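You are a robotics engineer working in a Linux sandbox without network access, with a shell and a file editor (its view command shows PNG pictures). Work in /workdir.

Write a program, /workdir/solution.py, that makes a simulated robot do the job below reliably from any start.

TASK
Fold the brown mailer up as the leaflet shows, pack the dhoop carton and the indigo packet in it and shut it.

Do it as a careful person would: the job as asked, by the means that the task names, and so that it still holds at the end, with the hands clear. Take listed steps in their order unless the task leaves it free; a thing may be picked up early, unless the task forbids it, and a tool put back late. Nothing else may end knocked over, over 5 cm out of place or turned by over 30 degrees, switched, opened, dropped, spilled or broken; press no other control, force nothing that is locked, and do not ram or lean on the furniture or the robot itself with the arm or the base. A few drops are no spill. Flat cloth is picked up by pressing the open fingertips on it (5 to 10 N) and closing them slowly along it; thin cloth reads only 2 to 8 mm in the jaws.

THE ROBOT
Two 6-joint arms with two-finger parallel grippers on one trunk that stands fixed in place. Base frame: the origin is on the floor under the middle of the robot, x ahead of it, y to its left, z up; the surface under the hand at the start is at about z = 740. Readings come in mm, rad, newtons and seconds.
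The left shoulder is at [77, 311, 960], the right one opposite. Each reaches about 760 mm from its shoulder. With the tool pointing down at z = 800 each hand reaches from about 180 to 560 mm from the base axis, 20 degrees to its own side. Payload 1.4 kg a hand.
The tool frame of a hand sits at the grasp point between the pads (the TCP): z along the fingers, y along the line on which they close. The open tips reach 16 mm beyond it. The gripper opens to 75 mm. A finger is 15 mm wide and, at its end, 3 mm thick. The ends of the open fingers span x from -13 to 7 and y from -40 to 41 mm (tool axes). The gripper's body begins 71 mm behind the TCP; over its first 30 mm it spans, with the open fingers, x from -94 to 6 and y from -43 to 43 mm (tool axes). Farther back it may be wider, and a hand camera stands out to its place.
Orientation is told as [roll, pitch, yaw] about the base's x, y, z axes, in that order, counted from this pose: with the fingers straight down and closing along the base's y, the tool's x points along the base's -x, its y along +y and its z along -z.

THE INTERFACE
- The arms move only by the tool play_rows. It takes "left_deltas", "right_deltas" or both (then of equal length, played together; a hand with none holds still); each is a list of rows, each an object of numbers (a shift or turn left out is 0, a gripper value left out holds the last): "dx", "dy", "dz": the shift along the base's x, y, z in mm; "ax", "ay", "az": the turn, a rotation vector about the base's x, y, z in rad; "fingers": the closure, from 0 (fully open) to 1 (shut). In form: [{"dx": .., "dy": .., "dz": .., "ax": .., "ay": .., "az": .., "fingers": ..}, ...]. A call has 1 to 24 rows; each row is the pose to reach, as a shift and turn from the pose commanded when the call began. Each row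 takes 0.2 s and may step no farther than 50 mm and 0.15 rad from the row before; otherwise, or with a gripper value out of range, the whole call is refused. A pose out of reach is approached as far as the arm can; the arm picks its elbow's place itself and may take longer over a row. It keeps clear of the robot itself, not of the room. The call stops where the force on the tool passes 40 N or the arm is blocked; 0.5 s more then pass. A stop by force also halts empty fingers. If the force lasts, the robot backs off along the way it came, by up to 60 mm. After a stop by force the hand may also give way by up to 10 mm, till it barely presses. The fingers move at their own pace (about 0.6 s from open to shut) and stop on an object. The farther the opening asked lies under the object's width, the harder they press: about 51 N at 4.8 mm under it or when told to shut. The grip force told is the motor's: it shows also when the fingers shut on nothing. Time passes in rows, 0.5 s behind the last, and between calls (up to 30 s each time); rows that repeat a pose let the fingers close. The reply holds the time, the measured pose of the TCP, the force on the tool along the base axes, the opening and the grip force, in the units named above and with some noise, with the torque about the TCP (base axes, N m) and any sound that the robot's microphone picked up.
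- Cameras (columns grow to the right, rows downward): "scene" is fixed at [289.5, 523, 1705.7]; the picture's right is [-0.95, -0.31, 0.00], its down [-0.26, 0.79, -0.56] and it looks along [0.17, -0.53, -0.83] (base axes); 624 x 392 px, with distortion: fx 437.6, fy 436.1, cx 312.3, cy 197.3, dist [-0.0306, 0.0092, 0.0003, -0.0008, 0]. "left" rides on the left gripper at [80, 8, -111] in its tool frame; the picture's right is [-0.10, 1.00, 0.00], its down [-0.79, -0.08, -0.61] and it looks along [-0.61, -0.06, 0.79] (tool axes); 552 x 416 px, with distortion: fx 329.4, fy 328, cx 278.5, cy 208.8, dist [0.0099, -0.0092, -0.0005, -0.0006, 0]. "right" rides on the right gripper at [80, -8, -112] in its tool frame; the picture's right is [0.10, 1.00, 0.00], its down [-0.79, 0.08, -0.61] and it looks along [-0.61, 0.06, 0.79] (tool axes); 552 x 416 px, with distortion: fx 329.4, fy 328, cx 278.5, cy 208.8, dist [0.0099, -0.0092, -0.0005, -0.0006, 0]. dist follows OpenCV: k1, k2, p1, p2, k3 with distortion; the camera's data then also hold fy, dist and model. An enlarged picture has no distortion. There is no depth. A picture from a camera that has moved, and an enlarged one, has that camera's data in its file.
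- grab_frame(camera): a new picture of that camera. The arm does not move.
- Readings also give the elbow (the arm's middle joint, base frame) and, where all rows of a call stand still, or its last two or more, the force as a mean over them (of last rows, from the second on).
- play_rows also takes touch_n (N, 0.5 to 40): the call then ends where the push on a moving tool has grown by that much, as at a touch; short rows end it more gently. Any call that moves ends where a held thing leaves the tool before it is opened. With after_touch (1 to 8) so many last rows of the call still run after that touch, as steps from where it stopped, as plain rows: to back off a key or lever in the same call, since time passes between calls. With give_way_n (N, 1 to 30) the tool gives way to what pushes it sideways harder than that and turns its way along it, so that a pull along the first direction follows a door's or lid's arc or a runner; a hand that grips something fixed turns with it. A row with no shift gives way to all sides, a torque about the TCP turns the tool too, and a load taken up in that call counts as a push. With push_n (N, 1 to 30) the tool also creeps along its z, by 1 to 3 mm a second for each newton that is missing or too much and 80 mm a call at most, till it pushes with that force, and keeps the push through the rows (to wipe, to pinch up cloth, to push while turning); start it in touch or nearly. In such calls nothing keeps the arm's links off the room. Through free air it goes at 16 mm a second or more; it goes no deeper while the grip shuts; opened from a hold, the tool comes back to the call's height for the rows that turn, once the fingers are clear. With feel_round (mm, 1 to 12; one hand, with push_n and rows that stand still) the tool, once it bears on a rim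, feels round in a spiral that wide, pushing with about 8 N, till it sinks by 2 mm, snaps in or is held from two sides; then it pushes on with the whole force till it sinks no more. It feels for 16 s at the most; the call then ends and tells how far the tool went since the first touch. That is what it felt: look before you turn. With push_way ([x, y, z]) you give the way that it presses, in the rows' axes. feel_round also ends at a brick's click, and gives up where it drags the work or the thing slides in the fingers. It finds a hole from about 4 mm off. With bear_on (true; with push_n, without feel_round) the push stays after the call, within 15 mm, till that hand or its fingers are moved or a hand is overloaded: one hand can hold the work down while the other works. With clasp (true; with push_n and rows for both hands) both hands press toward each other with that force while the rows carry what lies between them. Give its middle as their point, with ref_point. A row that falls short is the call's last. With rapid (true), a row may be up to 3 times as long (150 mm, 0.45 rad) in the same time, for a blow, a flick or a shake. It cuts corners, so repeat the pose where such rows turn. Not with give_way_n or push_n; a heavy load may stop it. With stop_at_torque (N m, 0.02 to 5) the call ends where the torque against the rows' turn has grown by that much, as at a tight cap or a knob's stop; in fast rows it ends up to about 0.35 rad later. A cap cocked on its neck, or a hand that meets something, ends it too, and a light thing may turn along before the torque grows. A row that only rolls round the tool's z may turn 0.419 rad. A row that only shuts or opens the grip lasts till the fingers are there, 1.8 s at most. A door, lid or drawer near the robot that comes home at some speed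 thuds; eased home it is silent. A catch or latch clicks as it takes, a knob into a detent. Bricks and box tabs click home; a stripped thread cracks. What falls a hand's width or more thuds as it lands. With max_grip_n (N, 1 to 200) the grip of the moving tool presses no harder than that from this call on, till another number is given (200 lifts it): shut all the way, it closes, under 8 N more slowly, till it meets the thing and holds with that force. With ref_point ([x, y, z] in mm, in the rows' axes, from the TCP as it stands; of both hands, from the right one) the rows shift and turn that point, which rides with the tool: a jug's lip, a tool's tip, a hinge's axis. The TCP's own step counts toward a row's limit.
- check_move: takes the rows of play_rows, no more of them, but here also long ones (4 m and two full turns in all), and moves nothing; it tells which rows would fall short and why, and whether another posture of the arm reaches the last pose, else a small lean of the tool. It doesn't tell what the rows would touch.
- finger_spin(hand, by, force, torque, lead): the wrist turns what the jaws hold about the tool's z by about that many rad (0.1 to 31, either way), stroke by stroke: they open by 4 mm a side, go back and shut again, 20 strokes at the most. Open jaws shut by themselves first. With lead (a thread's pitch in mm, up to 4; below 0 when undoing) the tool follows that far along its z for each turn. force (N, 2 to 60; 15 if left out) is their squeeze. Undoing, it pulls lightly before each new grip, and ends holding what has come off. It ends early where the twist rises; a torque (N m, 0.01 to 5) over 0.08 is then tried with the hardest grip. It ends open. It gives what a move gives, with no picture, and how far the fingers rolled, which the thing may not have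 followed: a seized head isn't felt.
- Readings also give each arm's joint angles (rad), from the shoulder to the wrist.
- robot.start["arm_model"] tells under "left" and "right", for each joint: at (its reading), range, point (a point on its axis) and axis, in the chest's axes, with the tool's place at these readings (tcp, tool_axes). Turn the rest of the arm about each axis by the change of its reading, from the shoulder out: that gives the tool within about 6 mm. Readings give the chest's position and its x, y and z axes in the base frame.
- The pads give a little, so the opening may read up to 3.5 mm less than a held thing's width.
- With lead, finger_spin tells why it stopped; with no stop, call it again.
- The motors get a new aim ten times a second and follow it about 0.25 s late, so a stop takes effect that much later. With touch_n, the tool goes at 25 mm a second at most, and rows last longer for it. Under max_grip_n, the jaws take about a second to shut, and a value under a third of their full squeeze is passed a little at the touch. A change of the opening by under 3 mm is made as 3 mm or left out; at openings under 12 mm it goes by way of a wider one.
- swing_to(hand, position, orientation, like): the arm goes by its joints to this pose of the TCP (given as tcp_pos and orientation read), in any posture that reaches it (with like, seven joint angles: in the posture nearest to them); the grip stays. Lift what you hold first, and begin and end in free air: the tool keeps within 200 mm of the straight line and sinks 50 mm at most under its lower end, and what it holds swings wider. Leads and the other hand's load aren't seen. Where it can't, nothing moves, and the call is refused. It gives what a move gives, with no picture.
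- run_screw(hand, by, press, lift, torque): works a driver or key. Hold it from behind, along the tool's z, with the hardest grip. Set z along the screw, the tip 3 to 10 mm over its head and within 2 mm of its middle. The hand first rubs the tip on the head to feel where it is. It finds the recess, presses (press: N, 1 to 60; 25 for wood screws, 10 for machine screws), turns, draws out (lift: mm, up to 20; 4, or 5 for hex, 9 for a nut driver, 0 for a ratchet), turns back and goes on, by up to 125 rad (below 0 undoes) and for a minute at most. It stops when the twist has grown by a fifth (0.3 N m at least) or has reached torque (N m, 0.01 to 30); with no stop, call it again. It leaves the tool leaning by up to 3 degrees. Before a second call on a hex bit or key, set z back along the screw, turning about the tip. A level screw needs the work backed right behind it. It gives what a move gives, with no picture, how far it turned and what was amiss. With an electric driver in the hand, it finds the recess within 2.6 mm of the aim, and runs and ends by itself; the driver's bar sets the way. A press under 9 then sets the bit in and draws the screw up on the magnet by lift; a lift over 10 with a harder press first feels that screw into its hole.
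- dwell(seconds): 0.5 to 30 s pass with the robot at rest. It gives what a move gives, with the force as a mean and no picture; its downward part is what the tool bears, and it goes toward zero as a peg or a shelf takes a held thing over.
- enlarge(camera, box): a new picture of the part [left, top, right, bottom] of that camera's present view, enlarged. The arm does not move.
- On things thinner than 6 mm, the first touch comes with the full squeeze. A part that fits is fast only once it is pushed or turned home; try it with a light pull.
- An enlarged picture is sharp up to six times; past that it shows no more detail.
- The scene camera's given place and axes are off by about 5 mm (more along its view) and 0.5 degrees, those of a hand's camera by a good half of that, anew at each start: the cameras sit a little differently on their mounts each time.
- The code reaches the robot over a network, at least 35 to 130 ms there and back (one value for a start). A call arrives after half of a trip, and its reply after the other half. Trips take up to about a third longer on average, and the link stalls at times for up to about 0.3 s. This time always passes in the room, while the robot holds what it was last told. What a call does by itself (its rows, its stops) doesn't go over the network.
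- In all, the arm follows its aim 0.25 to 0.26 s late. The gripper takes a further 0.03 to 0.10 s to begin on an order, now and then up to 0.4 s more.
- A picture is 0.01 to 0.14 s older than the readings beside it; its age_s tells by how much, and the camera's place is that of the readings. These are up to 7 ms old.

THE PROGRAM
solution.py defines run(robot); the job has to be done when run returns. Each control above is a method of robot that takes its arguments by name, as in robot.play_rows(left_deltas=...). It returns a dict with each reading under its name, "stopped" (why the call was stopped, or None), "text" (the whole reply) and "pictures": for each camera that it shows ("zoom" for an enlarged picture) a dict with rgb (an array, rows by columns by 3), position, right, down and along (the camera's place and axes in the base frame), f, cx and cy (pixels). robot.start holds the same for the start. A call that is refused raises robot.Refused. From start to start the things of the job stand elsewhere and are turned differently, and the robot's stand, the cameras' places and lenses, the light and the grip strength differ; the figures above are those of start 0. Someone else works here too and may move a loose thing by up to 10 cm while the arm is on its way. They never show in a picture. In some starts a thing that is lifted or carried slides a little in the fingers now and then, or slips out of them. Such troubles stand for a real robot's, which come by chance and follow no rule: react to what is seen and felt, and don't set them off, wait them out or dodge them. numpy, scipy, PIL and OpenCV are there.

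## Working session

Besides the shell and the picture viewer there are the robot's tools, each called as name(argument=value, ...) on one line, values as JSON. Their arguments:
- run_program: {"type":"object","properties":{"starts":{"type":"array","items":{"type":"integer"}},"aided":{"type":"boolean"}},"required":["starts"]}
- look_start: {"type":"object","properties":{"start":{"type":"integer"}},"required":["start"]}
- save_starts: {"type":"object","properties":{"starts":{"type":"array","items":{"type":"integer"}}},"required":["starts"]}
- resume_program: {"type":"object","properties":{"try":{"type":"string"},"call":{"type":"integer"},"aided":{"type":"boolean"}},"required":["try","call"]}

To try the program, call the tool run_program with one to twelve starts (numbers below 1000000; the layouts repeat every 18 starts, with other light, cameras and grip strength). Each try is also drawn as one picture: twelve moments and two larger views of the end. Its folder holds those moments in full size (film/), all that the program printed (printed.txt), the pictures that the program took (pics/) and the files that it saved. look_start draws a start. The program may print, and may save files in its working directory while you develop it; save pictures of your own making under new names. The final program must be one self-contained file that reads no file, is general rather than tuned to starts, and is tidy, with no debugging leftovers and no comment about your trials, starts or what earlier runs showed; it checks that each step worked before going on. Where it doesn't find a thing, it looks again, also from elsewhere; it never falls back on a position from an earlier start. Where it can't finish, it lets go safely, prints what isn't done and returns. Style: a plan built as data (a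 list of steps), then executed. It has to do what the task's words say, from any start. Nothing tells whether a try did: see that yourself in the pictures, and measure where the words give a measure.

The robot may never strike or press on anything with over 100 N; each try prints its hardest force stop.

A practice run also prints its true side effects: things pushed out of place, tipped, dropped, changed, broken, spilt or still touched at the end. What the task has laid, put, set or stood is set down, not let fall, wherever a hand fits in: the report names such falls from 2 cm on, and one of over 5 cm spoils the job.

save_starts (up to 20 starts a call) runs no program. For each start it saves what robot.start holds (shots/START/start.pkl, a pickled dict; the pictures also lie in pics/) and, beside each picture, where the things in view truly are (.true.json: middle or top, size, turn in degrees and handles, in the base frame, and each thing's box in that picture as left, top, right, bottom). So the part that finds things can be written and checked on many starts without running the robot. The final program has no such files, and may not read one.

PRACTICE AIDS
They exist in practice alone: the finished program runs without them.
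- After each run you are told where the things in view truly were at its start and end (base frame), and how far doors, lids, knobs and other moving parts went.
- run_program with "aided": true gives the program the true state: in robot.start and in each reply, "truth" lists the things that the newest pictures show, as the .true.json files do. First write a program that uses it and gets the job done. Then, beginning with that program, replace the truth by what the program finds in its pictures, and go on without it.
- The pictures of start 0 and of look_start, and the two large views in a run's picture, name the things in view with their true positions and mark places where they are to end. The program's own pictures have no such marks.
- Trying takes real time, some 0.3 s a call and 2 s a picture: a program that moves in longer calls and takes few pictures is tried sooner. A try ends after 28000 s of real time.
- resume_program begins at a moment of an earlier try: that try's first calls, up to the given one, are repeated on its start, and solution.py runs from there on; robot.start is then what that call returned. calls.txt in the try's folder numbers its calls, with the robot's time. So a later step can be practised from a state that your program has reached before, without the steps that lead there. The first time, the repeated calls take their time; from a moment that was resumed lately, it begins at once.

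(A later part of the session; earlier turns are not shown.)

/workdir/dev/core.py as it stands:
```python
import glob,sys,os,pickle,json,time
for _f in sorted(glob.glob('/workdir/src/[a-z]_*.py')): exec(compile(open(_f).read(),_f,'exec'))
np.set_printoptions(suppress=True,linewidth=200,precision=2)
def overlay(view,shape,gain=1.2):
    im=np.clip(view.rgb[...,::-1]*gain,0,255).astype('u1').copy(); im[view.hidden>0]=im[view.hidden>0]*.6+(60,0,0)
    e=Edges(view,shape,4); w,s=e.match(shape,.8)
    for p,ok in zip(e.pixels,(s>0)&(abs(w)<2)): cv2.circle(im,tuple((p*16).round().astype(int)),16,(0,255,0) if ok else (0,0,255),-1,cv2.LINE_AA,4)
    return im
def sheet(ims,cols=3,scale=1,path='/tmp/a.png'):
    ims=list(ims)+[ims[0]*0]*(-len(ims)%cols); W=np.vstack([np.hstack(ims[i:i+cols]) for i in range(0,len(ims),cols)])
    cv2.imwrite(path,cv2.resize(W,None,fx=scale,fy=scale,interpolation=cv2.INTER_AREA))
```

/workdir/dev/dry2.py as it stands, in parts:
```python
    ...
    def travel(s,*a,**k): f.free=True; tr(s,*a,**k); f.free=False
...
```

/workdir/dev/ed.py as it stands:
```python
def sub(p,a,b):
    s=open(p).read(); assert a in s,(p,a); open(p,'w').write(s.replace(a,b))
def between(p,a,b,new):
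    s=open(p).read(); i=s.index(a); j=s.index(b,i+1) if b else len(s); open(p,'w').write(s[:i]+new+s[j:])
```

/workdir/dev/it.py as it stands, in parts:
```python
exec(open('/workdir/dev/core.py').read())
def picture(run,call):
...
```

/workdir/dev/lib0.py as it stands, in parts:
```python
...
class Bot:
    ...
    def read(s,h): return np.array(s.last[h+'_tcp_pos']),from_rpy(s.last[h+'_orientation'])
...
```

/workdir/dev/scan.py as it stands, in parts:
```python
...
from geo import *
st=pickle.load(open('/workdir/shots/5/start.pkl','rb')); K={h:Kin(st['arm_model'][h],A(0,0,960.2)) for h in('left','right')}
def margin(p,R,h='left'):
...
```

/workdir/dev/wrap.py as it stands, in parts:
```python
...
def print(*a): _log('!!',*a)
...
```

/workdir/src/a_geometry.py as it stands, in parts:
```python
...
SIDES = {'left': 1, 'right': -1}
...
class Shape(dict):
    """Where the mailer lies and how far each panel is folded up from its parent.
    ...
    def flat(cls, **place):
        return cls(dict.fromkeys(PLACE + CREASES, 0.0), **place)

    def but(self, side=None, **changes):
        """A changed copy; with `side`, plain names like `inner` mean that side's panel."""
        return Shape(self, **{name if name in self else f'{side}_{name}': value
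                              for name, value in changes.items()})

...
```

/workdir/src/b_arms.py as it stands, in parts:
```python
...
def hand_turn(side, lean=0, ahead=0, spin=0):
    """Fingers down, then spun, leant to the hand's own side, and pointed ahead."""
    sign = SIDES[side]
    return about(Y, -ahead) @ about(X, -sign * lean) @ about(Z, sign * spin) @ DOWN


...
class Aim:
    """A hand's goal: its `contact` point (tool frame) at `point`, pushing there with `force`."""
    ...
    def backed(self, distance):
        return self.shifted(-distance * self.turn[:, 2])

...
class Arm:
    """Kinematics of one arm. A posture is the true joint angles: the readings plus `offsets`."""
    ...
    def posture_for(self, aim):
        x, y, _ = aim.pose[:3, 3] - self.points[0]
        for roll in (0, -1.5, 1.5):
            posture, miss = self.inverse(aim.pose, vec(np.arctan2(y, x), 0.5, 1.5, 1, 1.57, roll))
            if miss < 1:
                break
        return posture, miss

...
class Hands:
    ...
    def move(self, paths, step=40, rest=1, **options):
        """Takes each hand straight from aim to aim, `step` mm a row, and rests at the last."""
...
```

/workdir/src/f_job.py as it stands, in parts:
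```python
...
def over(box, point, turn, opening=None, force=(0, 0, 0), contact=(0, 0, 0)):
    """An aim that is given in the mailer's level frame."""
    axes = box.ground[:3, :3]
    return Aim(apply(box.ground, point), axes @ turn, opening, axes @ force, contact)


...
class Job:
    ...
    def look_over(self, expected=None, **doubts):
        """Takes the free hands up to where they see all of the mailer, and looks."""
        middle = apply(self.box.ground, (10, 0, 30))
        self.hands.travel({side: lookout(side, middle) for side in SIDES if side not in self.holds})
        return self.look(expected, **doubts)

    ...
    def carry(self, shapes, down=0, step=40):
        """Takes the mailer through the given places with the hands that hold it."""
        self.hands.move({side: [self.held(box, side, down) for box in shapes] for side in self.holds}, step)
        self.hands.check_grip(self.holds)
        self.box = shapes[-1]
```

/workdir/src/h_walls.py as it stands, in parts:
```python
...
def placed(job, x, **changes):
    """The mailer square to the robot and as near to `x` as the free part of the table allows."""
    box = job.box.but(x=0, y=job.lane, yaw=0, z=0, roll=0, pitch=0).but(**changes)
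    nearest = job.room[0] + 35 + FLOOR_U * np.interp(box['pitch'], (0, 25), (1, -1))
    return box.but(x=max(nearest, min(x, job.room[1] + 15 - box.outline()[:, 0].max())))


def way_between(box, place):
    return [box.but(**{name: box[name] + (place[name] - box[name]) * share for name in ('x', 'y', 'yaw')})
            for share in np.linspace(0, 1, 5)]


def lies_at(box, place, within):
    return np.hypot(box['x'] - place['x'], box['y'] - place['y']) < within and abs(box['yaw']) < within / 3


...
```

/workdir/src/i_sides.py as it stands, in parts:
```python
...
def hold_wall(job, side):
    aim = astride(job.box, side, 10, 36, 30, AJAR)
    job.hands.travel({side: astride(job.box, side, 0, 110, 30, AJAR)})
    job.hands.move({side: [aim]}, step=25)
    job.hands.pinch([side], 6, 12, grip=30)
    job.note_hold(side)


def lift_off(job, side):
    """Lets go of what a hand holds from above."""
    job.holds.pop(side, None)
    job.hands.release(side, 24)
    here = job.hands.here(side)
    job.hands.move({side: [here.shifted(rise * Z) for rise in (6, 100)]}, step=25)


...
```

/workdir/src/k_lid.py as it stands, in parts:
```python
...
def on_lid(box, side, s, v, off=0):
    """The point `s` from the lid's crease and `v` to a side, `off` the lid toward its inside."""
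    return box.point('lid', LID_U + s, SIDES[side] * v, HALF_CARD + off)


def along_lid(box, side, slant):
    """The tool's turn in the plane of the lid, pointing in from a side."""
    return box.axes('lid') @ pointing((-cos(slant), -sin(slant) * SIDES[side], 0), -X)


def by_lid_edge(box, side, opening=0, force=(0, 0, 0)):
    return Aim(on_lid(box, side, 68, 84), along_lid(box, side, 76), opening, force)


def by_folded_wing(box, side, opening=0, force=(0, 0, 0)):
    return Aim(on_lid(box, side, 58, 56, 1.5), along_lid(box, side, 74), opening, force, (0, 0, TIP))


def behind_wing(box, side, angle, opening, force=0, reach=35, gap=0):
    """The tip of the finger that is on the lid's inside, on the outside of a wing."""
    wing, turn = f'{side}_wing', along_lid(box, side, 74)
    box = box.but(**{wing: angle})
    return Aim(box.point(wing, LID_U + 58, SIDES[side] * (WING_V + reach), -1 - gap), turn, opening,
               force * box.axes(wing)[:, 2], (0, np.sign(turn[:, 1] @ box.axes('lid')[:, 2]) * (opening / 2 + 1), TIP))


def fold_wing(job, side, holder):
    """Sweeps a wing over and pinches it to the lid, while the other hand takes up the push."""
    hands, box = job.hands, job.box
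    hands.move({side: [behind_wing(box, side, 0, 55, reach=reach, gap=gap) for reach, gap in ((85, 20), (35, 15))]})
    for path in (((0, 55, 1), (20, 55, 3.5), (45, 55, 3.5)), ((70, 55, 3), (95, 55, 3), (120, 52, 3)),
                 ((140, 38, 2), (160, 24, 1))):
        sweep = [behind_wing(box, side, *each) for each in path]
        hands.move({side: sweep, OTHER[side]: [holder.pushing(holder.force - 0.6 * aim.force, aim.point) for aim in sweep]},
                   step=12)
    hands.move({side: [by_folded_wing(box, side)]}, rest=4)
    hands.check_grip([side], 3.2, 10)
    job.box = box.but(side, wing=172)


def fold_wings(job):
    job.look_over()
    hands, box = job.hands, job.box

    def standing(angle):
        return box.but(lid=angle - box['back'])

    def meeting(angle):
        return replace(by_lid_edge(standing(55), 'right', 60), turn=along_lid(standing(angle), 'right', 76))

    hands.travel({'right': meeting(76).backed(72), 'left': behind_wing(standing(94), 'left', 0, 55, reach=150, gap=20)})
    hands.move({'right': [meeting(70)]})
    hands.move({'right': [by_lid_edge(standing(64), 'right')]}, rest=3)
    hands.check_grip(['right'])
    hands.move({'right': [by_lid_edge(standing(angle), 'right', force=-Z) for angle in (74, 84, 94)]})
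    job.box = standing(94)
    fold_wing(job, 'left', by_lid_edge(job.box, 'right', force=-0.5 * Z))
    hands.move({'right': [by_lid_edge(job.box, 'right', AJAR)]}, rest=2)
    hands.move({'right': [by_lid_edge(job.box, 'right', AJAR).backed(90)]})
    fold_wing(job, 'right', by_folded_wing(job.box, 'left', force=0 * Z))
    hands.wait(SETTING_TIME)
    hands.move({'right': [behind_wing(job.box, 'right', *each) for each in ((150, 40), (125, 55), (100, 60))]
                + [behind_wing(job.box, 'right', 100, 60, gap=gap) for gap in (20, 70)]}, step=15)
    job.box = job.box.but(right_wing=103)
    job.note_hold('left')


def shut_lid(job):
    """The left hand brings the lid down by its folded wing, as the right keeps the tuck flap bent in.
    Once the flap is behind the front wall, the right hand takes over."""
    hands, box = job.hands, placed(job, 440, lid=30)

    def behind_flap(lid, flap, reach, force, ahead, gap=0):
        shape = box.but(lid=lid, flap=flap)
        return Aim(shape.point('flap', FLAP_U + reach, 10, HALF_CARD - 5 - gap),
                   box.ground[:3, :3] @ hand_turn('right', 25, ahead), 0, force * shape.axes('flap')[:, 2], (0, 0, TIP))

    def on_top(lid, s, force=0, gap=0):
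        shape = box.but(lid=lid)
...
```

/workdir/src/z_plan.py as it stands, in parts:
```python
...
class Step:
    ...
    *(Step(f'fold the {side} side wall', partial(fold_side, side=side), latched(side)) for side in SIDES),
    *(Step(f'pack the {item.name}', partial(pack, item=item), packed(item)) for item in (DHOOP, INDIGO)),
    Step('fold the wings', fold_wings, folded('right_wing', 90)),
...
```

```bash
cd /workdir; cat > /tmp/t.py <<'E'
exec(open('/workdir/dev/core.py').read())
np.set_printoptions(precision=0)
st=pickle.load(open('/workdir/shots/5/start.pkl','rb')); A={h:Arm(h,st) for h in SIDES}
print(np.degrees(A['left'].low),np.degrees(A['left'].high))
for x,y in ((385,0),(385,-50),(420,0),(420,-50),(440,-25)):
    b=Shape.flat(x=x,y=y).but(front=89,back=89,lid=5); st_=lambda a:b.but(lid=a-89)
    m=replace(by_lid_edge(st_(55),'right',60),turn=along_lid(st_(76),'right',76))
    out=[]
    for nm,h,aim in (('Lfar','left',behind_wing(b,'left',0,55,reach=150,gap=20)),('L85','left',behind_wing(b,'left',0,55,reach=85,gap=20)),('Lpin','left',by_folded_wing(b,'left')),('L67','left',by_folded_wing(b.but(lid=67),'left')),
        ('Rfar','right',m.backed(72)),('Rmeet','right',by_lid_edge(st_(64),'right')),('R85','right',behind_wing(b,'right',0,55,reach=85,gap=20)),('Rpin','right',by_folded_wing(b,'right'))):
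        q,e=A[h].posture_for(aim); out.append('%s%s%s'%(nm,np.degrees(q[3:]),'!%.0f'%e if e>1 else ''))
    print(x,y,' '.join(out).replace('.','').replace('  ',' '))
E
python3 /tmp/t.py
```

```text
[-148.  -88.    2.  -88.    2. -118.] [173. 118. 175.  88. 178. 118.]
385 0 Lfar[ 88  19 -118]!35 L85[ 61  16 -105] Lpin[ -7 21 -53] L67[-88  2 118]!416 Rfar[ 72 14 -92] Rmeet[ 39 13 -54] R85[ 61  16 -105] Rpin[ -7 21 -53]
385 -50 Lfar[ 69  17 -112] L85[ 32 16 -81] Lpin[-20 26 -40] L67[-88  2 118]!428 Rfar[ 88  17 -114]!44 Rmeet[ 73 13 -82] R85[ 85  19 -118]!27 Rpin[ 17 17 -74]
420 0 Lfar[ 88  19 -118]!26 L85[ 66  16 -104] Lpin[ 0 20 -55] L67[-88  2 118]!446 Rfar[ 81 14 -92] Rmeet[ 50 13 -57] R85[ 66  16 -104] Rpin[ 0 20 -55]
420 -50 Lfar[ 74  17 -110] L85[ 39 16 -81] Lpin[-13 25 -43] L67[-88  2 118]!460 Rfar[ 88  17 -111]!122 Rmeet[ 83 13 -83] R85[ 88  18 -118]!11 Rpin[ 23 17 -75]
440 -25 Lfar[ 86 18 118]!403 L85[ 56 16 -92] Lpin[ -3 22 -50] L67[-87 35 -76] Rfar[ 88  15 -101]!73 Rmeet[ 75 13 -71] R85[ 84  17 -113] Rpin[ 14 18 -65]
```

```bash
cd /workdir; python3 - <<'E'
exec(open('/workdir/dev/ed.py').read())
p='/workdir/src/k_lid.py'
sub(p,"def by_lid_edge(","""def beside_lid(box, side, opening, off=0):
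    return Aim(on_lid(box, side, 100, 215, off), along_lid(box, side, 55), opening)


def by_lid_edge(""")
sub(p,"""    hands.travel({'right': meeting(76).backed(72), 'left': behind_wing(standing(94), 'left', 0, 55, reach=150, gap=20)})
    hands.move({'right': [meeting(70)]})
""","""    hands.travel({side: over(box, (30, 250 * sign, 240), hand_turn(side, 35)) for side, sign in SIDES.items()}, rest=0)
    hands.travel({side: beside_lid(standing(angle), side, 60) for side, angle in (('left', 80), ('right', 66))})
    hands.move({'right': [meeting(76).backed(72), meeting(70)]})
""")
sub(p,"placed(job, 440, lid=30)","placed(job, 440, y=0, lid=30)")
sub(p,"def fold_wing(job, side, holder):",'''def bring_to_middle(job):
    hold_wall(job, 'left')
    job.carry(way_between(job.box, placed(job, 395, y=0))[1:], down=1, step=12)
    lift_off(job, 'left')
    job.look_over()


def fold_wing(job, side, holder):''')
p='/workdir/src/z_plan.py'
sub(p,"    *(Step(f'pack the","    Step('bring the mailer to the middle', bring_to_middle, lambda job: lies_at(job.box, placed(job, 395, y=0), 18)),\n    *(Step(f'pack the")
E
./b; OMP_NUM_THREADS=1 timeout 570 python3 dev/dry2.py 7 11 -v -h 2>&1 | cut -c1-520
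```

```text
--- 7: 279 calls 
  see that the indigo packet is out of the way: [put (0, 15, 0) [ 510. -389.  740.] 0]
  fold up the front wall: [play_once lim lj4 1]
  fold up the back wall: [play_once l hits left_wing 5]
  pack the dhoop carton: [put (180, 15, 0) [385. -14. 743.] 0]
  pack the indigo packet: [put (0, 15, 0) [385. -14. 761.] 0]
  fold the wings: [play_once lim rj4 0]
  shut the lid: [play_once r hits flap -1] [play_once l hits flap 1]
--- 11: 287 calls 
  see that the dhoop carton is out of the way: [put (0, 15, 0) [480. 206. 740.] 0]
  raise the side flaps: [play_once shelf l 5]
  crease the back wall: [play_once shelf l 3] [play_once shelf r 4]
  fold up the front wall: [play_once shelf l 1]
  fold up the back wall: [play_once l hits left_wing 5]
  pack the dhoop carton: [put (0, 15, 0) [395.   0. 743.] 0]
  pack the indigo packet: [put (0, 15, 0) [395.   0. 761.] 0]
  fold the wings: [play_once lim rj4 1]
  shut the lid: [play_once r hits flap -1] [play_once l hits flap 1]
```

run_program(starts=[19,20,22,24,25,26], aided=true)

```text
start 19: the program ran to its end; ended at 902 s after 457 calls; force stops 0; side effects: order box lid is still touched; picture: runs/084_start19/film.png
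truly, at the start (base frame, mm): brown mailer middle [332.0, 98.0, 741.0], turned -103.0 degrees; dhoop carton middle [603.0, 239.0, 749.0], turned 90.0 degrees; brown mailer inside top [336.0, 97.0, 743.0], turned -103.0 degrees; indigo packet middle [561.0, -287.0, 751.0], turned -27.0 degrees; yellow t-shirt middle [444.0, -760.0, 742.0], its own corners (two of the hem, then the upper outer ends) [[239.0, -911.0, 742.0], [240.0, -610.0, 743.0], [546.0, -530.0, 743.0], [546.0, -991.0, 743.0]], the middle of its top edge [625.0, -760.0, 742.0], 100% lying open; brown mailer left inner wall middle [377.0, 290.0, 741.0], turned to 0.0 degrees (shut 90.0, open 0.0); brown mailer left wall top middle [369.0, 256.0, 741.0], turned to 0.0 degrees (shut 90.0, open 0.0); brown mailer left front ear middle [273.0, 231.0, 741.0], turned to -0.0 degrees (shut 90.0, open 0.0); brown mailer left outer wall middle [361.0, 221.0, 741.0], turned to -0.0 degrees (shut 90.0, open 0.0); brown mailer left back ear middle [444.0, 190.0, 741.0], turned to 0.0 degrees (shut 90.0, open 0.0)
truly, at the end (base frame, mm): brown mailer left wall top middle [424.0, 87.0, 807.0], turned to 90.3 degrees (shut 90.0, open 0.0); brown mailer lid middle [421.0, -3.0, 807.0], turned to 88.0 degrees (shut 90.0, open 0.0); brown mailer left lid wing middle [423.0, 74.0, 784.0], turned to 103.2 degrees (shut 90.0, open 0.0); brown mailer left inner wall middle [424.0, 83.0, 774.0], turned to 89.1 degrees (shut 90.0, open 0.0); brown mailer left outer wall middle [424.0, 91.0, 774.0], turned to 89.6 degrees (shut 90.0, open 0.0); brown mailer right lid wing middle [418.0, -79.0, 784.0], turned to 103.1 degrees (shut 90.0, open 0.0); brown mailer right wall top middle [418.0, -93.0, 806.0], turned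 to 92.9 degrees (shut 90.0, open 0.0); brown mailer back wall middle [477.0, -5.0, 774.0], turned to 91.2 degrees (shut 90.0, open 0.0); brown mailer right inner wall middle [418.0, -89.0, 774.0], turned to 86.5 degrees (shut 90.0, open 0.0); brown mailer right outer wall middle [418.0, -96.0, 774.0], turned to 89.6 degrees (shut 90.0, open 0.0); brown mailer tuck flap middle [338.0, 0.0, 806.0], turned to 4.5 degrees (shut 90.0, open 0.0); mailer leaflet middle [777.0, 19.0, 873.0], turned -87.0 degrees
truly, parts that move: brown mailer left inner wall turns from 90 (shut) to 0 (open) degrees: 0 at the start, 0 to 108.5 on the way, 89.1 at the end; brown mailer left wall top turns from 90 (shut) to 0 (open) degrees: 0 at the start, 0 to 94.2 on the way, 90.3 at the end; brown mailer left front ear turns from 90 (shut) to 0 (open) degrees: -0 at the start, -6.7 to 145 on the way, 89.5 at the end; brown mailer left outer wall turns from 90 (shut) to 0 (open) degrees: -0 at the start, -5.3 to 90.4 on the way, 89.6 at the end; brown mailer left back ear turns from 90 (shut) to 0 (open) degrees: 0 at the start, -20.7 to 145.6 on the way, 89.5 at the end; brown mailer back wall turns from 90 (shut) to 0 (open) degrees: -0 at the start, -0.1 to 145.3 on the way, 91.2 at the end; brown mailer front wall turns from 90 (shut) to 0 (open) degrees: 0 at the start, -1.4 to 139.4 on the way, 89.5 at the end; brown mailer right outer wall turns from 90 (shut) to 0 (open) degrees: -0 at the start, -5.2 to 90.4 on the way, 89.6 at the end
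CRASH

start 20: the program ran to its end; ended at 833 s after 443 calls; force stops 0; side effects: none; picture: runs/084_start20/film.png
truly, at the start (base frame, mm): brown mailer middle [345.0, 46.0, 741.0], turned -83.0 degrees; dhoop carton middle [416.0, 356.0, 749.0], turned -131.0 degrees; brown mailer inside top [349.0, 46.0, 743.0], turned -83.0 degrees; indigo packet middle [522.0, -187.0, 751.0], turned -137.0 degrees; brown mailer left inner wall middle [320.0, 241.0, 741.0], turned to 0.0 degrees (shut 90.0, open 0.0); brown mailer left wall top middle [324.0, 206.0, 741.0], turned to 0.0 degrees (shut 90.0, open 0.0); brown mailer left outer wall middle [329.0, 171.0, 741.0], turned to -0.0 degrees (shut 90.0, open 0.0); brown mailer left front ear middle [243.0, 149.0, 741.0], turned to -0.0 degrees (shut 90.0, open 0.0); brown mailer left back ear middle [417.0, 171.0, 741.0], turned to 0.0 degrees (shut 90.0, open 0.0); brown mailer left lid wing middle [506.0, 173.0, 741.0], turned to 0.0 degrees (shut 90.0, open 0.0); brown mailer front wall middle [257.0, 34.0, 741.0], turned to 0.0 degrees (shut 90.0, open 0.0); brown mailer back wall middle [433.0, 57.0, 741.0], turned to -0.0 degrees (shut 90.0, open 0.0); brown mailer lid middle [520.0, 68.0, 741.0], turned to -0.0 degrees (shut 90.0, open 0.0); brown mailer right inner wall middle [370.0, -150.0, 741.0], turned to 0.0 degrees (shut 90.0, open 0.0); brown mailer right outer wall middle [361.0, -79.0, 741.0], turned to -0.0 degrees (shut 90.0, open 0.0); brown mailer right front ear middle [272.0, -79.0, 741.0], turned to -0.0 degrees (shut 90.0, open 0.0)
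truly, at the end (base frame, mm): brown mailer middle [394.0, -12.0, 741.0], turned -90.0 degrees; dhoop carton middle [393.0, -5.0, 752.0], turned 90.0 degrees; brown mailer inside top [398.0, -12.0, 743.0], turned -90.0 degrees; indigo packet middle [395.0, -19.0, 772.0], turned -91.0 degrees; brown mailer right lid wing middle [490.0, -119.0, 846.0], turned to -1.5 degrees (shut 90.0, open 0.0); brown mailer left lid wing middle [490.0, 93.0, 846.0], turned to -1.3 degrees (shut 90.0, open 0.0); brown mailer right wall top middle [394.0, -103.0, 806.0], turned to 93.0 degrees (shut 90.0, open 0.0); brown mailer left wall top middle [394.0, 78.0, 807.0], turned to 90.2 degrees (shut 90.0, open 0.0); brown mailer right outer wall middle [394.0, -106.0, 774.0], turned to 89.6 degrees (shut 90.0, open 0.0); brown mailer right back ear middle [425.0, -103.0, 773.0], turned to 89.5 degrees (shut 90.0, open 0.0); brown mailer right inner wall middle [394.0, -99.0, 774.0], turned to 86.3 degrees (shut 90.0, open 0.0); brown mailer right front ear middle [362.0, -102.0, 773.0], turned to 89.5 degrees (shut 90.0, open 0.0); brown mailer left outer wall middle [394.0, 81.0, 774.0], turned to 89.6 degrees (shut 90.0, open 0.0); brown mailer left back ear middle [426.0, 78.0, 773.0], turned to 89.5 degrees (shut 90.0, open 0.0); brown mailer left inner wall middle [394.0, 74.0, 775.0], turned to 89.1 degrees (shut 90.0, open 0.0); brown mailer left front ear middle [362.0, 78.0, 773.0], turned to 89.5 degrees (shut 90.0, open 0.0)
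truly, parts that move: brown mailer left inner wall turns from 90 (shut) to 0 (open) degrees: 0 at the start, 0 to 107.2 on the way, 89.1 at the end; brown mailer left wall top turns from 90 (shut) to 0 (open) degrees: 0 at the start, -0.5 to 94.1 on the way, 90.2 at the end; brown mailer left outer wall turns from 90 (shut) to 0 (open) degrees: -0 at the start, -5.6 to 90.5 on the way, 89.6 at the end; brown mailer left front ear turns from 90 (shut) to 0 (open) degrees: -0 at the start, -6.2 to 144.5 on the way, 89.5 at the end; brown mailer left back ear turns from 90 (shut) to 0 (open) degrees: 0 at the start, -20.4 to 145.1 on the way, 89.5 at the end; brown mailer left lid wing turns from 90 (shut) to 0 (open) degrees: 0 at the start, -3.1 to 1.6 on the way, -1.3 at the end; brown mailer front wall turns from 90 (shut) to 0 (open) degrees: 0 at the start, -1.2 to 139 on the way, 89.3 at the end; brown mailer back wall turns from 90 (shut) to 0 (open) degrees: -0 at the start, -0 to 145.2 on the way, 89.2 at the end

start 22: the program ran to its end; ended at 928 s after 472 calls; force stops 0; side effects: none; picture: runs/084_start22/film.png
truly, at the start (base frame, mm): brown mailer middle [353.0, 71.0, 741.0], turned -109.0 degrees; dhoop carton middle [475.0, 373.0, 749.0], turned -53.0 degrees; brown mailer inside top [357.0, 70.0, 743.0], turned -109.0 degrees; indigo packet middle [353.0, -294.0, 751.0], turned -130.0 degrees; brown mailer right inner wall middle [289.0, -115.0, 741.0], turned to 0.0 degrees (shut 90.0, open 0.0); brown mailer right wall top middle [301.0, -82.0, 741.0], turned to 0.0 degrees (shut 90.0, open 0.0); brown mailer right outer wall middle [312.0, -48.0, 741.0], turned to -0.0 degrees (shut 90.0, open 0.0); brown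 mailer right front ear middle [233.0, -9.0, 741.0], turned to -0.0 degrees (shut 90.0, open 0.0); brown mailer right back ear middle [399.0, -66.0, 741.0], turned to 0.0 degrees (shut 90.0, open 0.0); brown mailer front wall middle [269.0, 100.0, 741.0], turned to 0.0 degrees (shut 90.0, open 0.0); brown mailer back wall middle [437.0, 42.0, 741.0], turned to -0.0 degrees (shut 90.0, open 0.0); brown mailer right lid wing middle [486.0, -86.0, 741.0], turned to 0.0 degrees (shut 90.0, open 0.0); brown mailer left inner wall middle [417.0, 258.0, 741.0], turned to 0.0 degrees (shut 90.0, open 0.0); brown mailer lid middle [520.0, 14.0, 741.0], turned to -0.0 degrees (shut 90.0, open 0.0); brown mailer left front ear middle [308.0, 208.0, 741.0], turned to -0.0 degrees (shut 90.0, open 0.0); brown mailer left outer wall middle [394.0, 190.0, 741.0], turned to -0.0 degrees (shut 90.0, open 0.0)
truly, at the end (base frame, mm): brown mailer middle [436.0, -18.0, 741.0], turned -83.0 degrees; brown mailer left wall top middle [425.0, 71.0, 806.0], turned to 91.4 degrees (shut 90.0, open 0.0); brown mailer right wall top middle [447.0, -108.0, 806.0], turned to 93.0 degrees (shut 90.0, open 0.0); brown mailer left lid wing middle [428.0, 58.0, 781.0], turned to 103.2 degrees (shut 90.0, open 0.0); brown mailer left front ear middle [393.0, 67.0, 773.0], turned to 89.5 degrees (shut 90.0, open 0.0); brown mailer right lid wing middle [447.0, -94.0, 781.0], turned to 103.1 degrees (shut 90.0, open 0.0); brown mailer left outer wall middle [424.0, 74.0, 774.0], turned to 89.6 degrees (shut 90.0, open 0.0); brown mailer right front ear middle [416.0, -112.0, 773.0], turned to 89.5 degrees (shut 90.0, open 0.0); brown mailer left inner wall middle [425.0, 67.0, 774.0], turned to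 87.9 degrees (shut 90.0, open 0.0); brown mailer lid middle [436.0, -18.0, 804.0], turned to 91.3 degrees (shut 90.0, open 0.0); brown mailer right outer wall middle [448.0, -111.0, 774.0], turned to 89.6 degrees (shut 90.0, open 0.0); brown mailer right inner wall middle [447.0, -104.0, 774.0], turned to 86.4 degrees (shut 90.0, open 0.0); brown mailer front wall middle [380.0, -25.0, 774.0], turned to 89.2 degrees (shut 90.0, open 0.0); brown mailer tuck flap middle [383.0, -25.0, 773.0], turned to 88.3 degrees (shut 90.0, open 0.0); brown mailer back wall middle [492.0, -11.0, 774.0], turned to 91.1 degrees (shut 90.0, open 0.0); mailer leaflet middle [780.0, -2.0, 873.0], turned -90.0 degrees
truly, parts that move: brown mailer right inner wall turns from 90 (shut) to 0 (open) degrees: 0 at the start, 0 to 104.5 on the way, 86.4 at the end; brown mailer right wall top turns from 90 (shut) to 0 (open) degrees: 0 at the start, 0 to 94.1 on the way, 93 at the end; brown mailer right outer wall turns from 90 (shut) to 0 (open) degrees: -0 at the start, -4.6 to 90.4 on the way, 89.6 at the end; brown mailer right front ear turns from 90 (shut) to 0 (open) degrees: -0 at the start, -6 to 145.1 on the way, 89.5 at the end; brown mailer right back ear turns from 90 (shut) to 0 (open) degrees: 0 at the start, -5.4 to 144.9 on the way, 89.5 at the end; brown mailer front wall turns from 90 (shut) to 0 (open) degrees: 0 at the start, -1.4 to 138.9 on the way, 89.2 at the end; brown mailer back wall turns from 90 (shut) to 0 (open) degrees: -0 at the start, -0.1 to 144 on the way, 91.1 at the end; brown mailer right lid wing turns from 90 (shut) to 0 (open) degrees: 0 at the start, -1.5 to 172 on the way, 103.1 at the end

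start 24: the program ran to its end; ended at 1175 s after 747 calls; force stops 0; side effects: order box is still touched; order box right front ear is still touched; order box right back ear is still touched; order box right side is still touched; picture: runs/084_start24/film.png
truly, at the start (base frame, mm): brown mailer middle [378.0, -69.0, 741.0], turned -117.0 degrees; dhoop carton middle [303.0, 172.0, 749.0], turned 167.0 degrees; brown mailer inside top [381.0, -71.0, 743.0], turned -117.0 degrees; indigo packet middle [615.0, -457.0, 751.0], turned -168.0 degrees; brown mailer left front ear middle [351.0, 73.0, 741.0], turned to -0.0 degrees (shut 90.0, open 0.0); brown mailer front wall middle [298.0, -29.0, 741.0], turned to 0.0 degrees (shut 90.0, open 0.0); brown mailer left outer wall middle [434.0, 44.0, 741.0], turned to -0.0 degrees (shut 90.0, open 0.0); brown mailer left wall top middle [450.0, 76.0, 741.0], turned to 0.0 degrees (shut 90.0, open 0.0); brown mailer left inner wall middle [466.0, 107.0, 741.0], turned to 0.0 degrees (shut 90.0, open 0.0); brown mailer right front ear middle [248.0, -133.0, 741.0], turned to -0.0 degrees (shut 90.0, open 0.0); brown mailer left back ear middle [508.0, -5.0, 741.0], turned to 0.0 degrees (shut 90.0, open 0.0); brown mailer right outer wall middle [322.0, -182.0, 741.0], turned to -0.0 degrees (shut 90.0, open 0.0); brown mailer back wall middle [458.0, -109.0, 741.0], turned to -0.0 degrees (shut 90.0, open 0.0); brown mailer right wall top middle [306.0, -214.0, 741.0], turned to 0.0 degrees (shut 90.0, open 0.0); brown mailer right inner wall middle [290.0, -245.0, 741.0], turned to 0.0 degrees (shut 90.0, open 0.0); brown mailer right back ear middle [405.0, -211.0, 741.0], turned to 0.0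 degrees (shut 90.0, open 0.0)
truly, at the end (base frame, mm): brown mailer middle [384.0, -30.0, 741.0], turned -88.0 degrees; dhoop carton middle [497.0, 280.0, 749.0], turned 167.0 degrees; brown mailer inside top [388.0, -30.0, 743.0], turned -88.0 degrees; indigo packet middle [615.0, -457.0, 751.0], turned -168.0 degrees; brown mailer right front ear middle [354.0, -122.0, 774.0], turned to 87.3 degrees (shut 90.0, open 0.0); brown mailer right outer wall middle [387.0, -156.0, 741.0], turned to -0.0 degrees (shut 90.0, open 0.0); brown mailer right back ear middle [419.0, -120.0, 774.0], turned to 87.5 degrees (shut 90.0, open 0.0); brown mailer left inner wall middle [381.0, 78.0, 818.0], turned to 36.5 degrees (shut 90.0, open 0.0); brown mailer right wall top middle [388.0, -192.0, 742.0], turned to 0.9 degrees (shut 90.0, open 0.0); brown mailer right inner wall middle [389.0, -222.0, 760.0], turned to 33.7 degrees (shut 90.0, open 0.0); brown mailer left front ear middle [349.0, 60.0, 774.0], turned to 86.4 degrees (shut 90.0, open 0.0); brown mailer left wall top middle [381.0, 104.0, 795.0], turned to 55.1 degrees (shut 90.0, open 0.0); brown mailer left lid wing middle [477.0, 78.0, 847.0], turned to -1.2 degrees (shut 90.0, open 0.0); brown mailer front wall middle [326.0, -32.0, 774.0], turned to 87.9 degrees (shut 90.0, open 0.0); brown mailer lid middle [480.0, -28.0, 848.0], turned to -39.3 degrees (shut 90.0, open 0.0); brown mailer left outer wall middle [381.0, 84.0, 767.0], turned to 50.0 degrees (shut 90.0, open 0.0)
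truly, parts that move: brown mailer left front ear turns from 90 (shut) to 0 (open) degrees: -0 at the start, -6.8 to 145.1 on the way, 86.4 at the end; brown mailer front wall turns from 90 (shut) to 0 (open) degrees: 0 at the start, -1.5 to 139.7 on the way, 87.9 at the end; brown mailer left outer wall turns from 90 (shut) to 0 (open) degrees: -0 at the start, -4.6 to 90.4 on the way, 50 at the end; brown mailer left wall top turns from 90 (shut) to 0 (open) degrees: 0 at the start, -0.3 to 97.9 on the way, 55.1 at the end; brown mailer left inner wall turns from 90 (shut) to 0 (open) degrees: 0 at the start, 0 to 66.4 on the way, 36.5 at the end; brown mailer right front ear turns from 90 (shut) to 0 (open) degrees: -0 at the start, -6.8 to 145.5 on the way, 87.3 at the end; brown mailer left back ear turns from 90 (shut) to 0 (open) degrees: 0 at the start, -15.7 to 144.7 on the way, 86.2 at the end; brown mailer right outer wall turns from 90 (shut) to 0 (open) degrees: -0 at the start, -4.3 to 2.8 on the way, -0 at the end
CRASH

start 25: the program ran to its end; ended at 367 s after 184 calls; force stops 0; side effects: none; picture: runs/084_start25/film.png
truly, at the start (base frame, mm): brown mailer middle [373.0, -28.0, 741.0], turned -92.0 degrees; dhoop carton middle [501.0, 294.0, 749.0], turned 176.0 degrees; brown mailer inside top [377.0, -28.0, 743.0], turned -92.0 degrees; indigo packet middle [449.0, -332.0, 751.0], turned 78.0 degrees; brown mailer left inner wall middle [379.0, 169.0, 741.0], turned to 0.0 degrees (shut 90.0, open 0.0); brown mailer right inner wall middle [366.0, -225.0, 741.0], turned to 0.0 degrees (shut 90.0, open 0.0); brown mailer left wall top middle [378.0, 134.0, 741.0], turned to 0.0 degrees (shut 90.0, open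 0.0); brown mailer right wall top middle [368.0, -190.0, 741.0], turned to 0.0 degrees (shut 90.0, open 0.0); brown mailer left front ear middle [289.0, 90.0, 741.0], turned to -0.0 degrees (shut 90.0, open 0.0); brown mailer left outer wall middle [377.0, 98.0, 741.0], turned to -0.0 degrees (shut 90.0, open 0.0); brown mailer right front ear middle [281.0, -140.0, 741.0], turned to -0.0 degrees (shut 90.0, open 0.0); brown mailer right outer wall middle [369.0, -154.0, 741.0], turned to -0.0 degrees (shut 90.0, open 0.0)
truly, at the end (base frame, mm): brown mailer middle [324.0, -18.0, 741.0], turned -73.0 degrees; dhoop carton middle [501.0, 294.0, 749.0], turned 176.0 degrees; brown mailer inside top [328.0, -17.0, 743.0], turned -73.0 degrees; indigo packet middle [517.0, -378.0, 751.0], turned 78.0 degrees; brown mailer right inner wall middle [380.0, -200.0, 761.0], turned to 35.6 degrees (shut 90.0, open 0.0); brown mailer right lid wing middle [472.0, -84.0, 835.0], turned to 1.2 degrees (shut 90.0, open 0.0); brown mailer right wall top middle [372.0, -173.0, 742.0], turned to 1.0 degrees (shut 90.0, open 0.0); brown mailer right front ear middle [295.0, -148.0, 771.0], turned to -1.1 degrees (shut 90.0, open 0.0); brown mailer right back ear middle [422.0, -108.0, 771.0], turned to -2.0 degrees (shut 90.0, open 0.0); brown mailer right outer wall middle [361.0, -139.0, 742.0], turned to 0.2 degrees (shut 90.0, open 0.0); brown mailer left front ear middle [227.0, 72.0, 771.0], turned to -1.3 degrees (shut 90.0, open 0.0); brown mailer lid middle [440.0, 18.0, 834.0], turned to -38.4 degrees (shut 90.0, open 0.0); brown mailer left inner wall middle [268.0, 164.0, 761.0], turned to 34.5 degrees (shut 90.0, open 0.0); brown mailer front wall middle [261.0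, -38.0, 772.0], turned to 72.6 degrees (shut 90.0, open 0.0); brown mailer left back ear middle [337.0, 84.0, 779.0], turned to 81.3 degrees (shut 90.0, open 0.0); brown mailer back wall middle [388.0, 1.0, 773.0], turned to 72.5 degrees (shut 90.0, open 0.0)
truly, parts that move: brown mailer left inner wall turns from 90 (shut) to 0 (open) degrees: 0 at the start, 0 to 75.1 on the way, 34.5 at the end; brown mailer right inner wall turns from 90 (shut) to 0 (open) degrees: 0 at the start, 0 to 74.9 on the way, 35.6 at the end; brown mailer left wall top turns from 90 (shut) to 0 (open) degrees: 0 at the start, 0 to 6.7 on the way, 1.3 at the end; brown mailer right wall top turns from 90 (shut) to 0 (open) degrees: 0 at the start, 0 to 5.9 on the way, 1 at the end; brown mailer left front ear turns from 90 (shut) to 0 (open) degrees: -0 at the start, -6.4 to 0.1 on the way, -1.3 at the end; brown mailer left outer wall turns from 90 (shut) to 0 (open) degrees: -0 at the start, -5.8 to 2.7 on the way, 0.4 at the end; brown mailer right front ear turns from 90 (shut) to 0 (open) degrees: -0 at the start, -6.4 to 0.3 on the way, -1.1 at the end; brown mailer right outer wall turns from 90 (shut) to 0 (open) degrees: -0 at the start, -5.8 to 2.3 on the way, 0.2 at the end

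start 26: the program ran to its end; ended at 1035 s after 692 calls; force stops 0; side effects: order box right inner is still touched; picture: runs/084_start26/film.png
truly, at the start (base frame, mm): brown mailer middle [393.0, 162.0, 741.0], turned -66.0 degrees; dhoop carton middle [454.0, 437.0, 749.0], turned -128.0 degrees; brown mailer inside top [396.0, 163.0, 743.0], turned -66.0 degrees; indigo packet middle [619.0, -247.0, 751.0], turned -129.0 degrees; brown mailer right front ear middle [360.0, 21.0, 741.0], turned to -0.0 degrees (shut 90.0, open 0.0); brown mailer front wall middle [312.0, 125.0, 741.0], turned to 0.0 degrees (shut 90.0, open 0.0); brown mailer right outer wall middle [444.0, 47.0, 741.0], turned to -0.0 degrees (shut 90.0, open 0.0); brown mailer right wall top middle [459.0, 14.0, 741.0], turned to 0.0 degrees (shut 90.0, open 0.0); brown mailer right inner wall middle [473.0, -18.0, 741.0], turned to 0.0 degrees (shut 90.0, open 0.0); brown mailer left front ear middle [265.0, 231.0, 741.0], turned to -0.0 degrees (shut 90.0, open 0.0); brown mailer left inner wall middle [312.0, 342.0, 741.0], turned to 0.0 degrees (shut 90.0, open 0.0); brown mailer right back ear middle [520.0, 93.0, 741.0], turned to 0.0 degrees (shut 90.0, open 0.0); brown mailer back wall middle [474.0, 198.0, 741.0], turned to -0.0 degrees (shut 90.0, open 0.0); brown mailer left wall top middle [326.0, 309.0, 741.0], turned to 0.0 degrees (shut 90.0, open 0.0); brown mailer left outer wall middle [341.0, 277.0, 741.0], turned to -0.0 degrees (shut 90.0, open 0.0); brown mailer left back ear middle [425.0, 303.0, 741.0], turned to 0.0 degrees (shut 90.0, open 0.0)
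truly, at the end (base frame, mm): brown mailer middle [322.0, 0.0, 742.0], turned -70.0 degrees; dhoop carton middle [454.0, 437.0, 749.0], turned -128.0 degrees; brown mailer inside top [326.0, 1.0, 743.0], turned -70.0 degrees; indigo packet middle [619.0, -247.0, 751.0], turned -129.0 degrees; brown mailer right inner wall middle [382.0, -167.0, 772.0], turned to 63.1 degrees (shut 90.0, open 0.0); brown mailer right wall top middle [377.0, -152.0, 742.0], turned to 5.4 degrees (shut 90.0, open 0.0); brown mailer right outer wall middle [365.0, -119.0, 741.0], turned to -0.0 degrees (shut 90.0, open 0.0); brown mailer right back ear middle [425.0, -85.0, 771.0], turned to -4.1 degrees (shut 90.0, open 0.0); brown mailer right front ear middle [298.0, -131.0, 771.0], turned to -0.8 degrees (shut 90.0, open 0.0); brown mailer left front ear middle [221.0, 86.0, 771.0], turned to 1.1 degrees (shut 90.0, open 0.0); brown mailer right lid wing middle [472.0, -59.0, 835.0], turned to 0.9 degrees (shut 90.0, open 0.0); brown mailer left inner wall middle [259.0, 177.0, 764.0], turned to 43.5 degrees (shut 90.0, open 0.0); brown mailer left outer wall middle [280.0, 119.0, 742.0], turned to 0.1 degrees (shut 90.0, open 0.0); brown mailer left wall top middle [268.0, 152.0, 742.0], turned to 0.7 degrees (shut 90.0, open 0.0); brown mailer front wall middle [259.0, -23.0, 772.0], turned to 70.2 degrees (shut 90.0, open 0.0); brown mailer left back ear middle [330.0, 102.0, 779.0], turned to 81.3 degrees (shut 90.0, open 0.0)
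truly, parts that move: brown mailer right front ear turns from 90 (shut) to 0 (open) degrees: -0 at the start, -6 to 5.9 on the way, -0.8 at the end; brown mailer front wall turns from 90 (shut) to 0 (open) degrees: 0 at the start, -1.6 to 139 on the way, 70.2 at the end; brown mailer right outer wall turns from 90 (shut) to 0 (open) degrees: -0 at the start, -6.7 to 6.8 on the way, -0 at the end; brown mailer right wall top turns from 90 (shut) to 0 (open) degrees: 0 at the start, -1.1 to 14.3 on the way, 5.4 at the end; brown mailer right inner wall turns from 90 (shut) to 0 (open) degrees: 0 at the start, 0 to 67.5 on the way, 63.1 at the end; brown mailer left front ear turns from 90 (shut) to 0 (open) degrees: -0 at the start, -7.3 to 1.4 on the way, 1.1 at the end; brown mailer left inner wall turns from 90 (shut) to 0 (open) degrees: 0 at the start, 0 to 76.2 on the way, 43.5 at the end; brown mailer right back ear turns from 90 (shut) to 0 (open) degrees: 0 at the start, -4.3 to 5.8 on the way, -4.1 at the end
CRASH
```

```bash
cd /workdir; ./rep
```

```text
084_start19 shut the lid call 413 t=818 real 1456 end real 1608
   @80 !! raise the side flaps: it did not work
   @109 !! bring the blank to the work place: it did not work
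   @334 !! bring the mailer to the middle: the left hand holds 9.0 mm
   @438 !! shut the lid: it did not work
   @448 CRASH KeyError('left') shut_lid:1769 < carry_out:1860 < carry_out:2006 < run:1872 < run:2017
   last 448 shut_lid q0.61 n158 err[-1.1 -3.1 0.2] 408,-9,-0 y-0.0 p0 r-0 F=90(+7) B=91 L=54(-23) T=3(-5)(+9) lw=103(+7) lt=90(+4) li=89 rw=103(+3) rt=93
084_start20 fold the wings call 408 t=784 real 1348 end real 1397
   @317 !! bring the mailer to the middle: the left hand holds 9.0 mm
   @356 !! pack the indigo packet: the right hand holds 0.9 mm
   @411 !! fold the wings: the right hand holds 0.0 mm
   @427 !! fold the wings: the right hand could not get to its aim
   @439 !! fold the wings: the right hand could not get to its aim
   @439 !! Not done: fold the wings; shut the lid
   last 438 fold_wings q0.89 n700 err[8.3 16.1 3.2] 394,-12,-0 y-0.1 p0 r0 L=-43(+4)(+6)(+7) lw=-1(-13) lt=90 li=89 rw=-2(-12) rt=93 ri=86
084_start22 shut the lid call 447 t=878 real 1529 end real 1629
   @363 !! bring the mailer to the middle: the left hand holds 9.0 mm
   last 472 shut_lid q0.85 n460 err[5.1 3.7 0.3] 436,-18,-0 y7.4 p0 r-0 L=91(-5)(+7) lw=103(-3) lt=91(-3) li=88(-3)(+6) rw=103 rt=93(-4) ri=86
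084_start24 fold the left side wall call 192 t=406 real 710 end real 2602
   @218 !! fold the left side wall: the left hand holds 19.5 mm
   @747 CRASH RecursionError('maximum recursion depth exceeded') _iterencode_dict:401 < _iterencode_list:328 < _iterencode_dict:409 < _iterencode_dict:409 < _iterencode:435
   last 252 fold_side/hold_walls_upright q0.87 n355 err[-1.1 1.8 -0.5] 382,-31,-0 y1.6 p-0 r-0 F=88 B=88 L=-39(+7) lt=55(-14) li=37(+26) rfe=86(-4) rbe=86 rt=1(+5) ri=34(-5)
084_start25 fold in the left front ear call 136 t=286 real 456 end real 581
   @136 !! fold in the left front ear: the left hand holds 0.0 mm
   @158 !! fold in the left front ear: the left hand could not get to its aim
   @178 !! fold in the left front ear: the left hand could not get to its aim
   @178 !! Not done: fold in the left front ear; fold in the right back ear; fold in the right front ear; fold the left side wall; fold the right side wall; bring the mailer to t
   last 174 fold_ear q0.90 n607 err[1.2 2.1 0.9] 328,-23,0 y18.0 p0 r0 F=73 B=73 L=-38(+10) lfe=-1(-3) lbe=81(+3) lw=-1(-6) rbe=-2 rw=1(-5) ro=-0(+4) rt=4(-4) ri=62
084_start26 fold in the left front ear call 160 t=310 real 514 end real 2072
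   @57 !! raise the side flaps: it did not work
   @86 !! bring the blank to the work place: it did not work
   @160 !! fold in the left front ear: the left hand holds 0.0 mm
   @186 !! fold in the left front ear: the left hand could not get to its aim
   @692 CRASH RecursionError('maximum recursion depth exceeded') _iterencode_dict:401 < _iterencode_list:328 < _iterencode_dict:409 < _iterencode_dict:409 < _iterencode:435
   last 202 fold_ear q0.88 n487 err[-1.8 -6.3 -0.2] 322,-0,-0 y19.9 p0 r-0 F=70 B=73 L=-38(+4) lbe=82 lw=-2(-3) rbe=-4 rt=5(-5) ri=63(+3)
```

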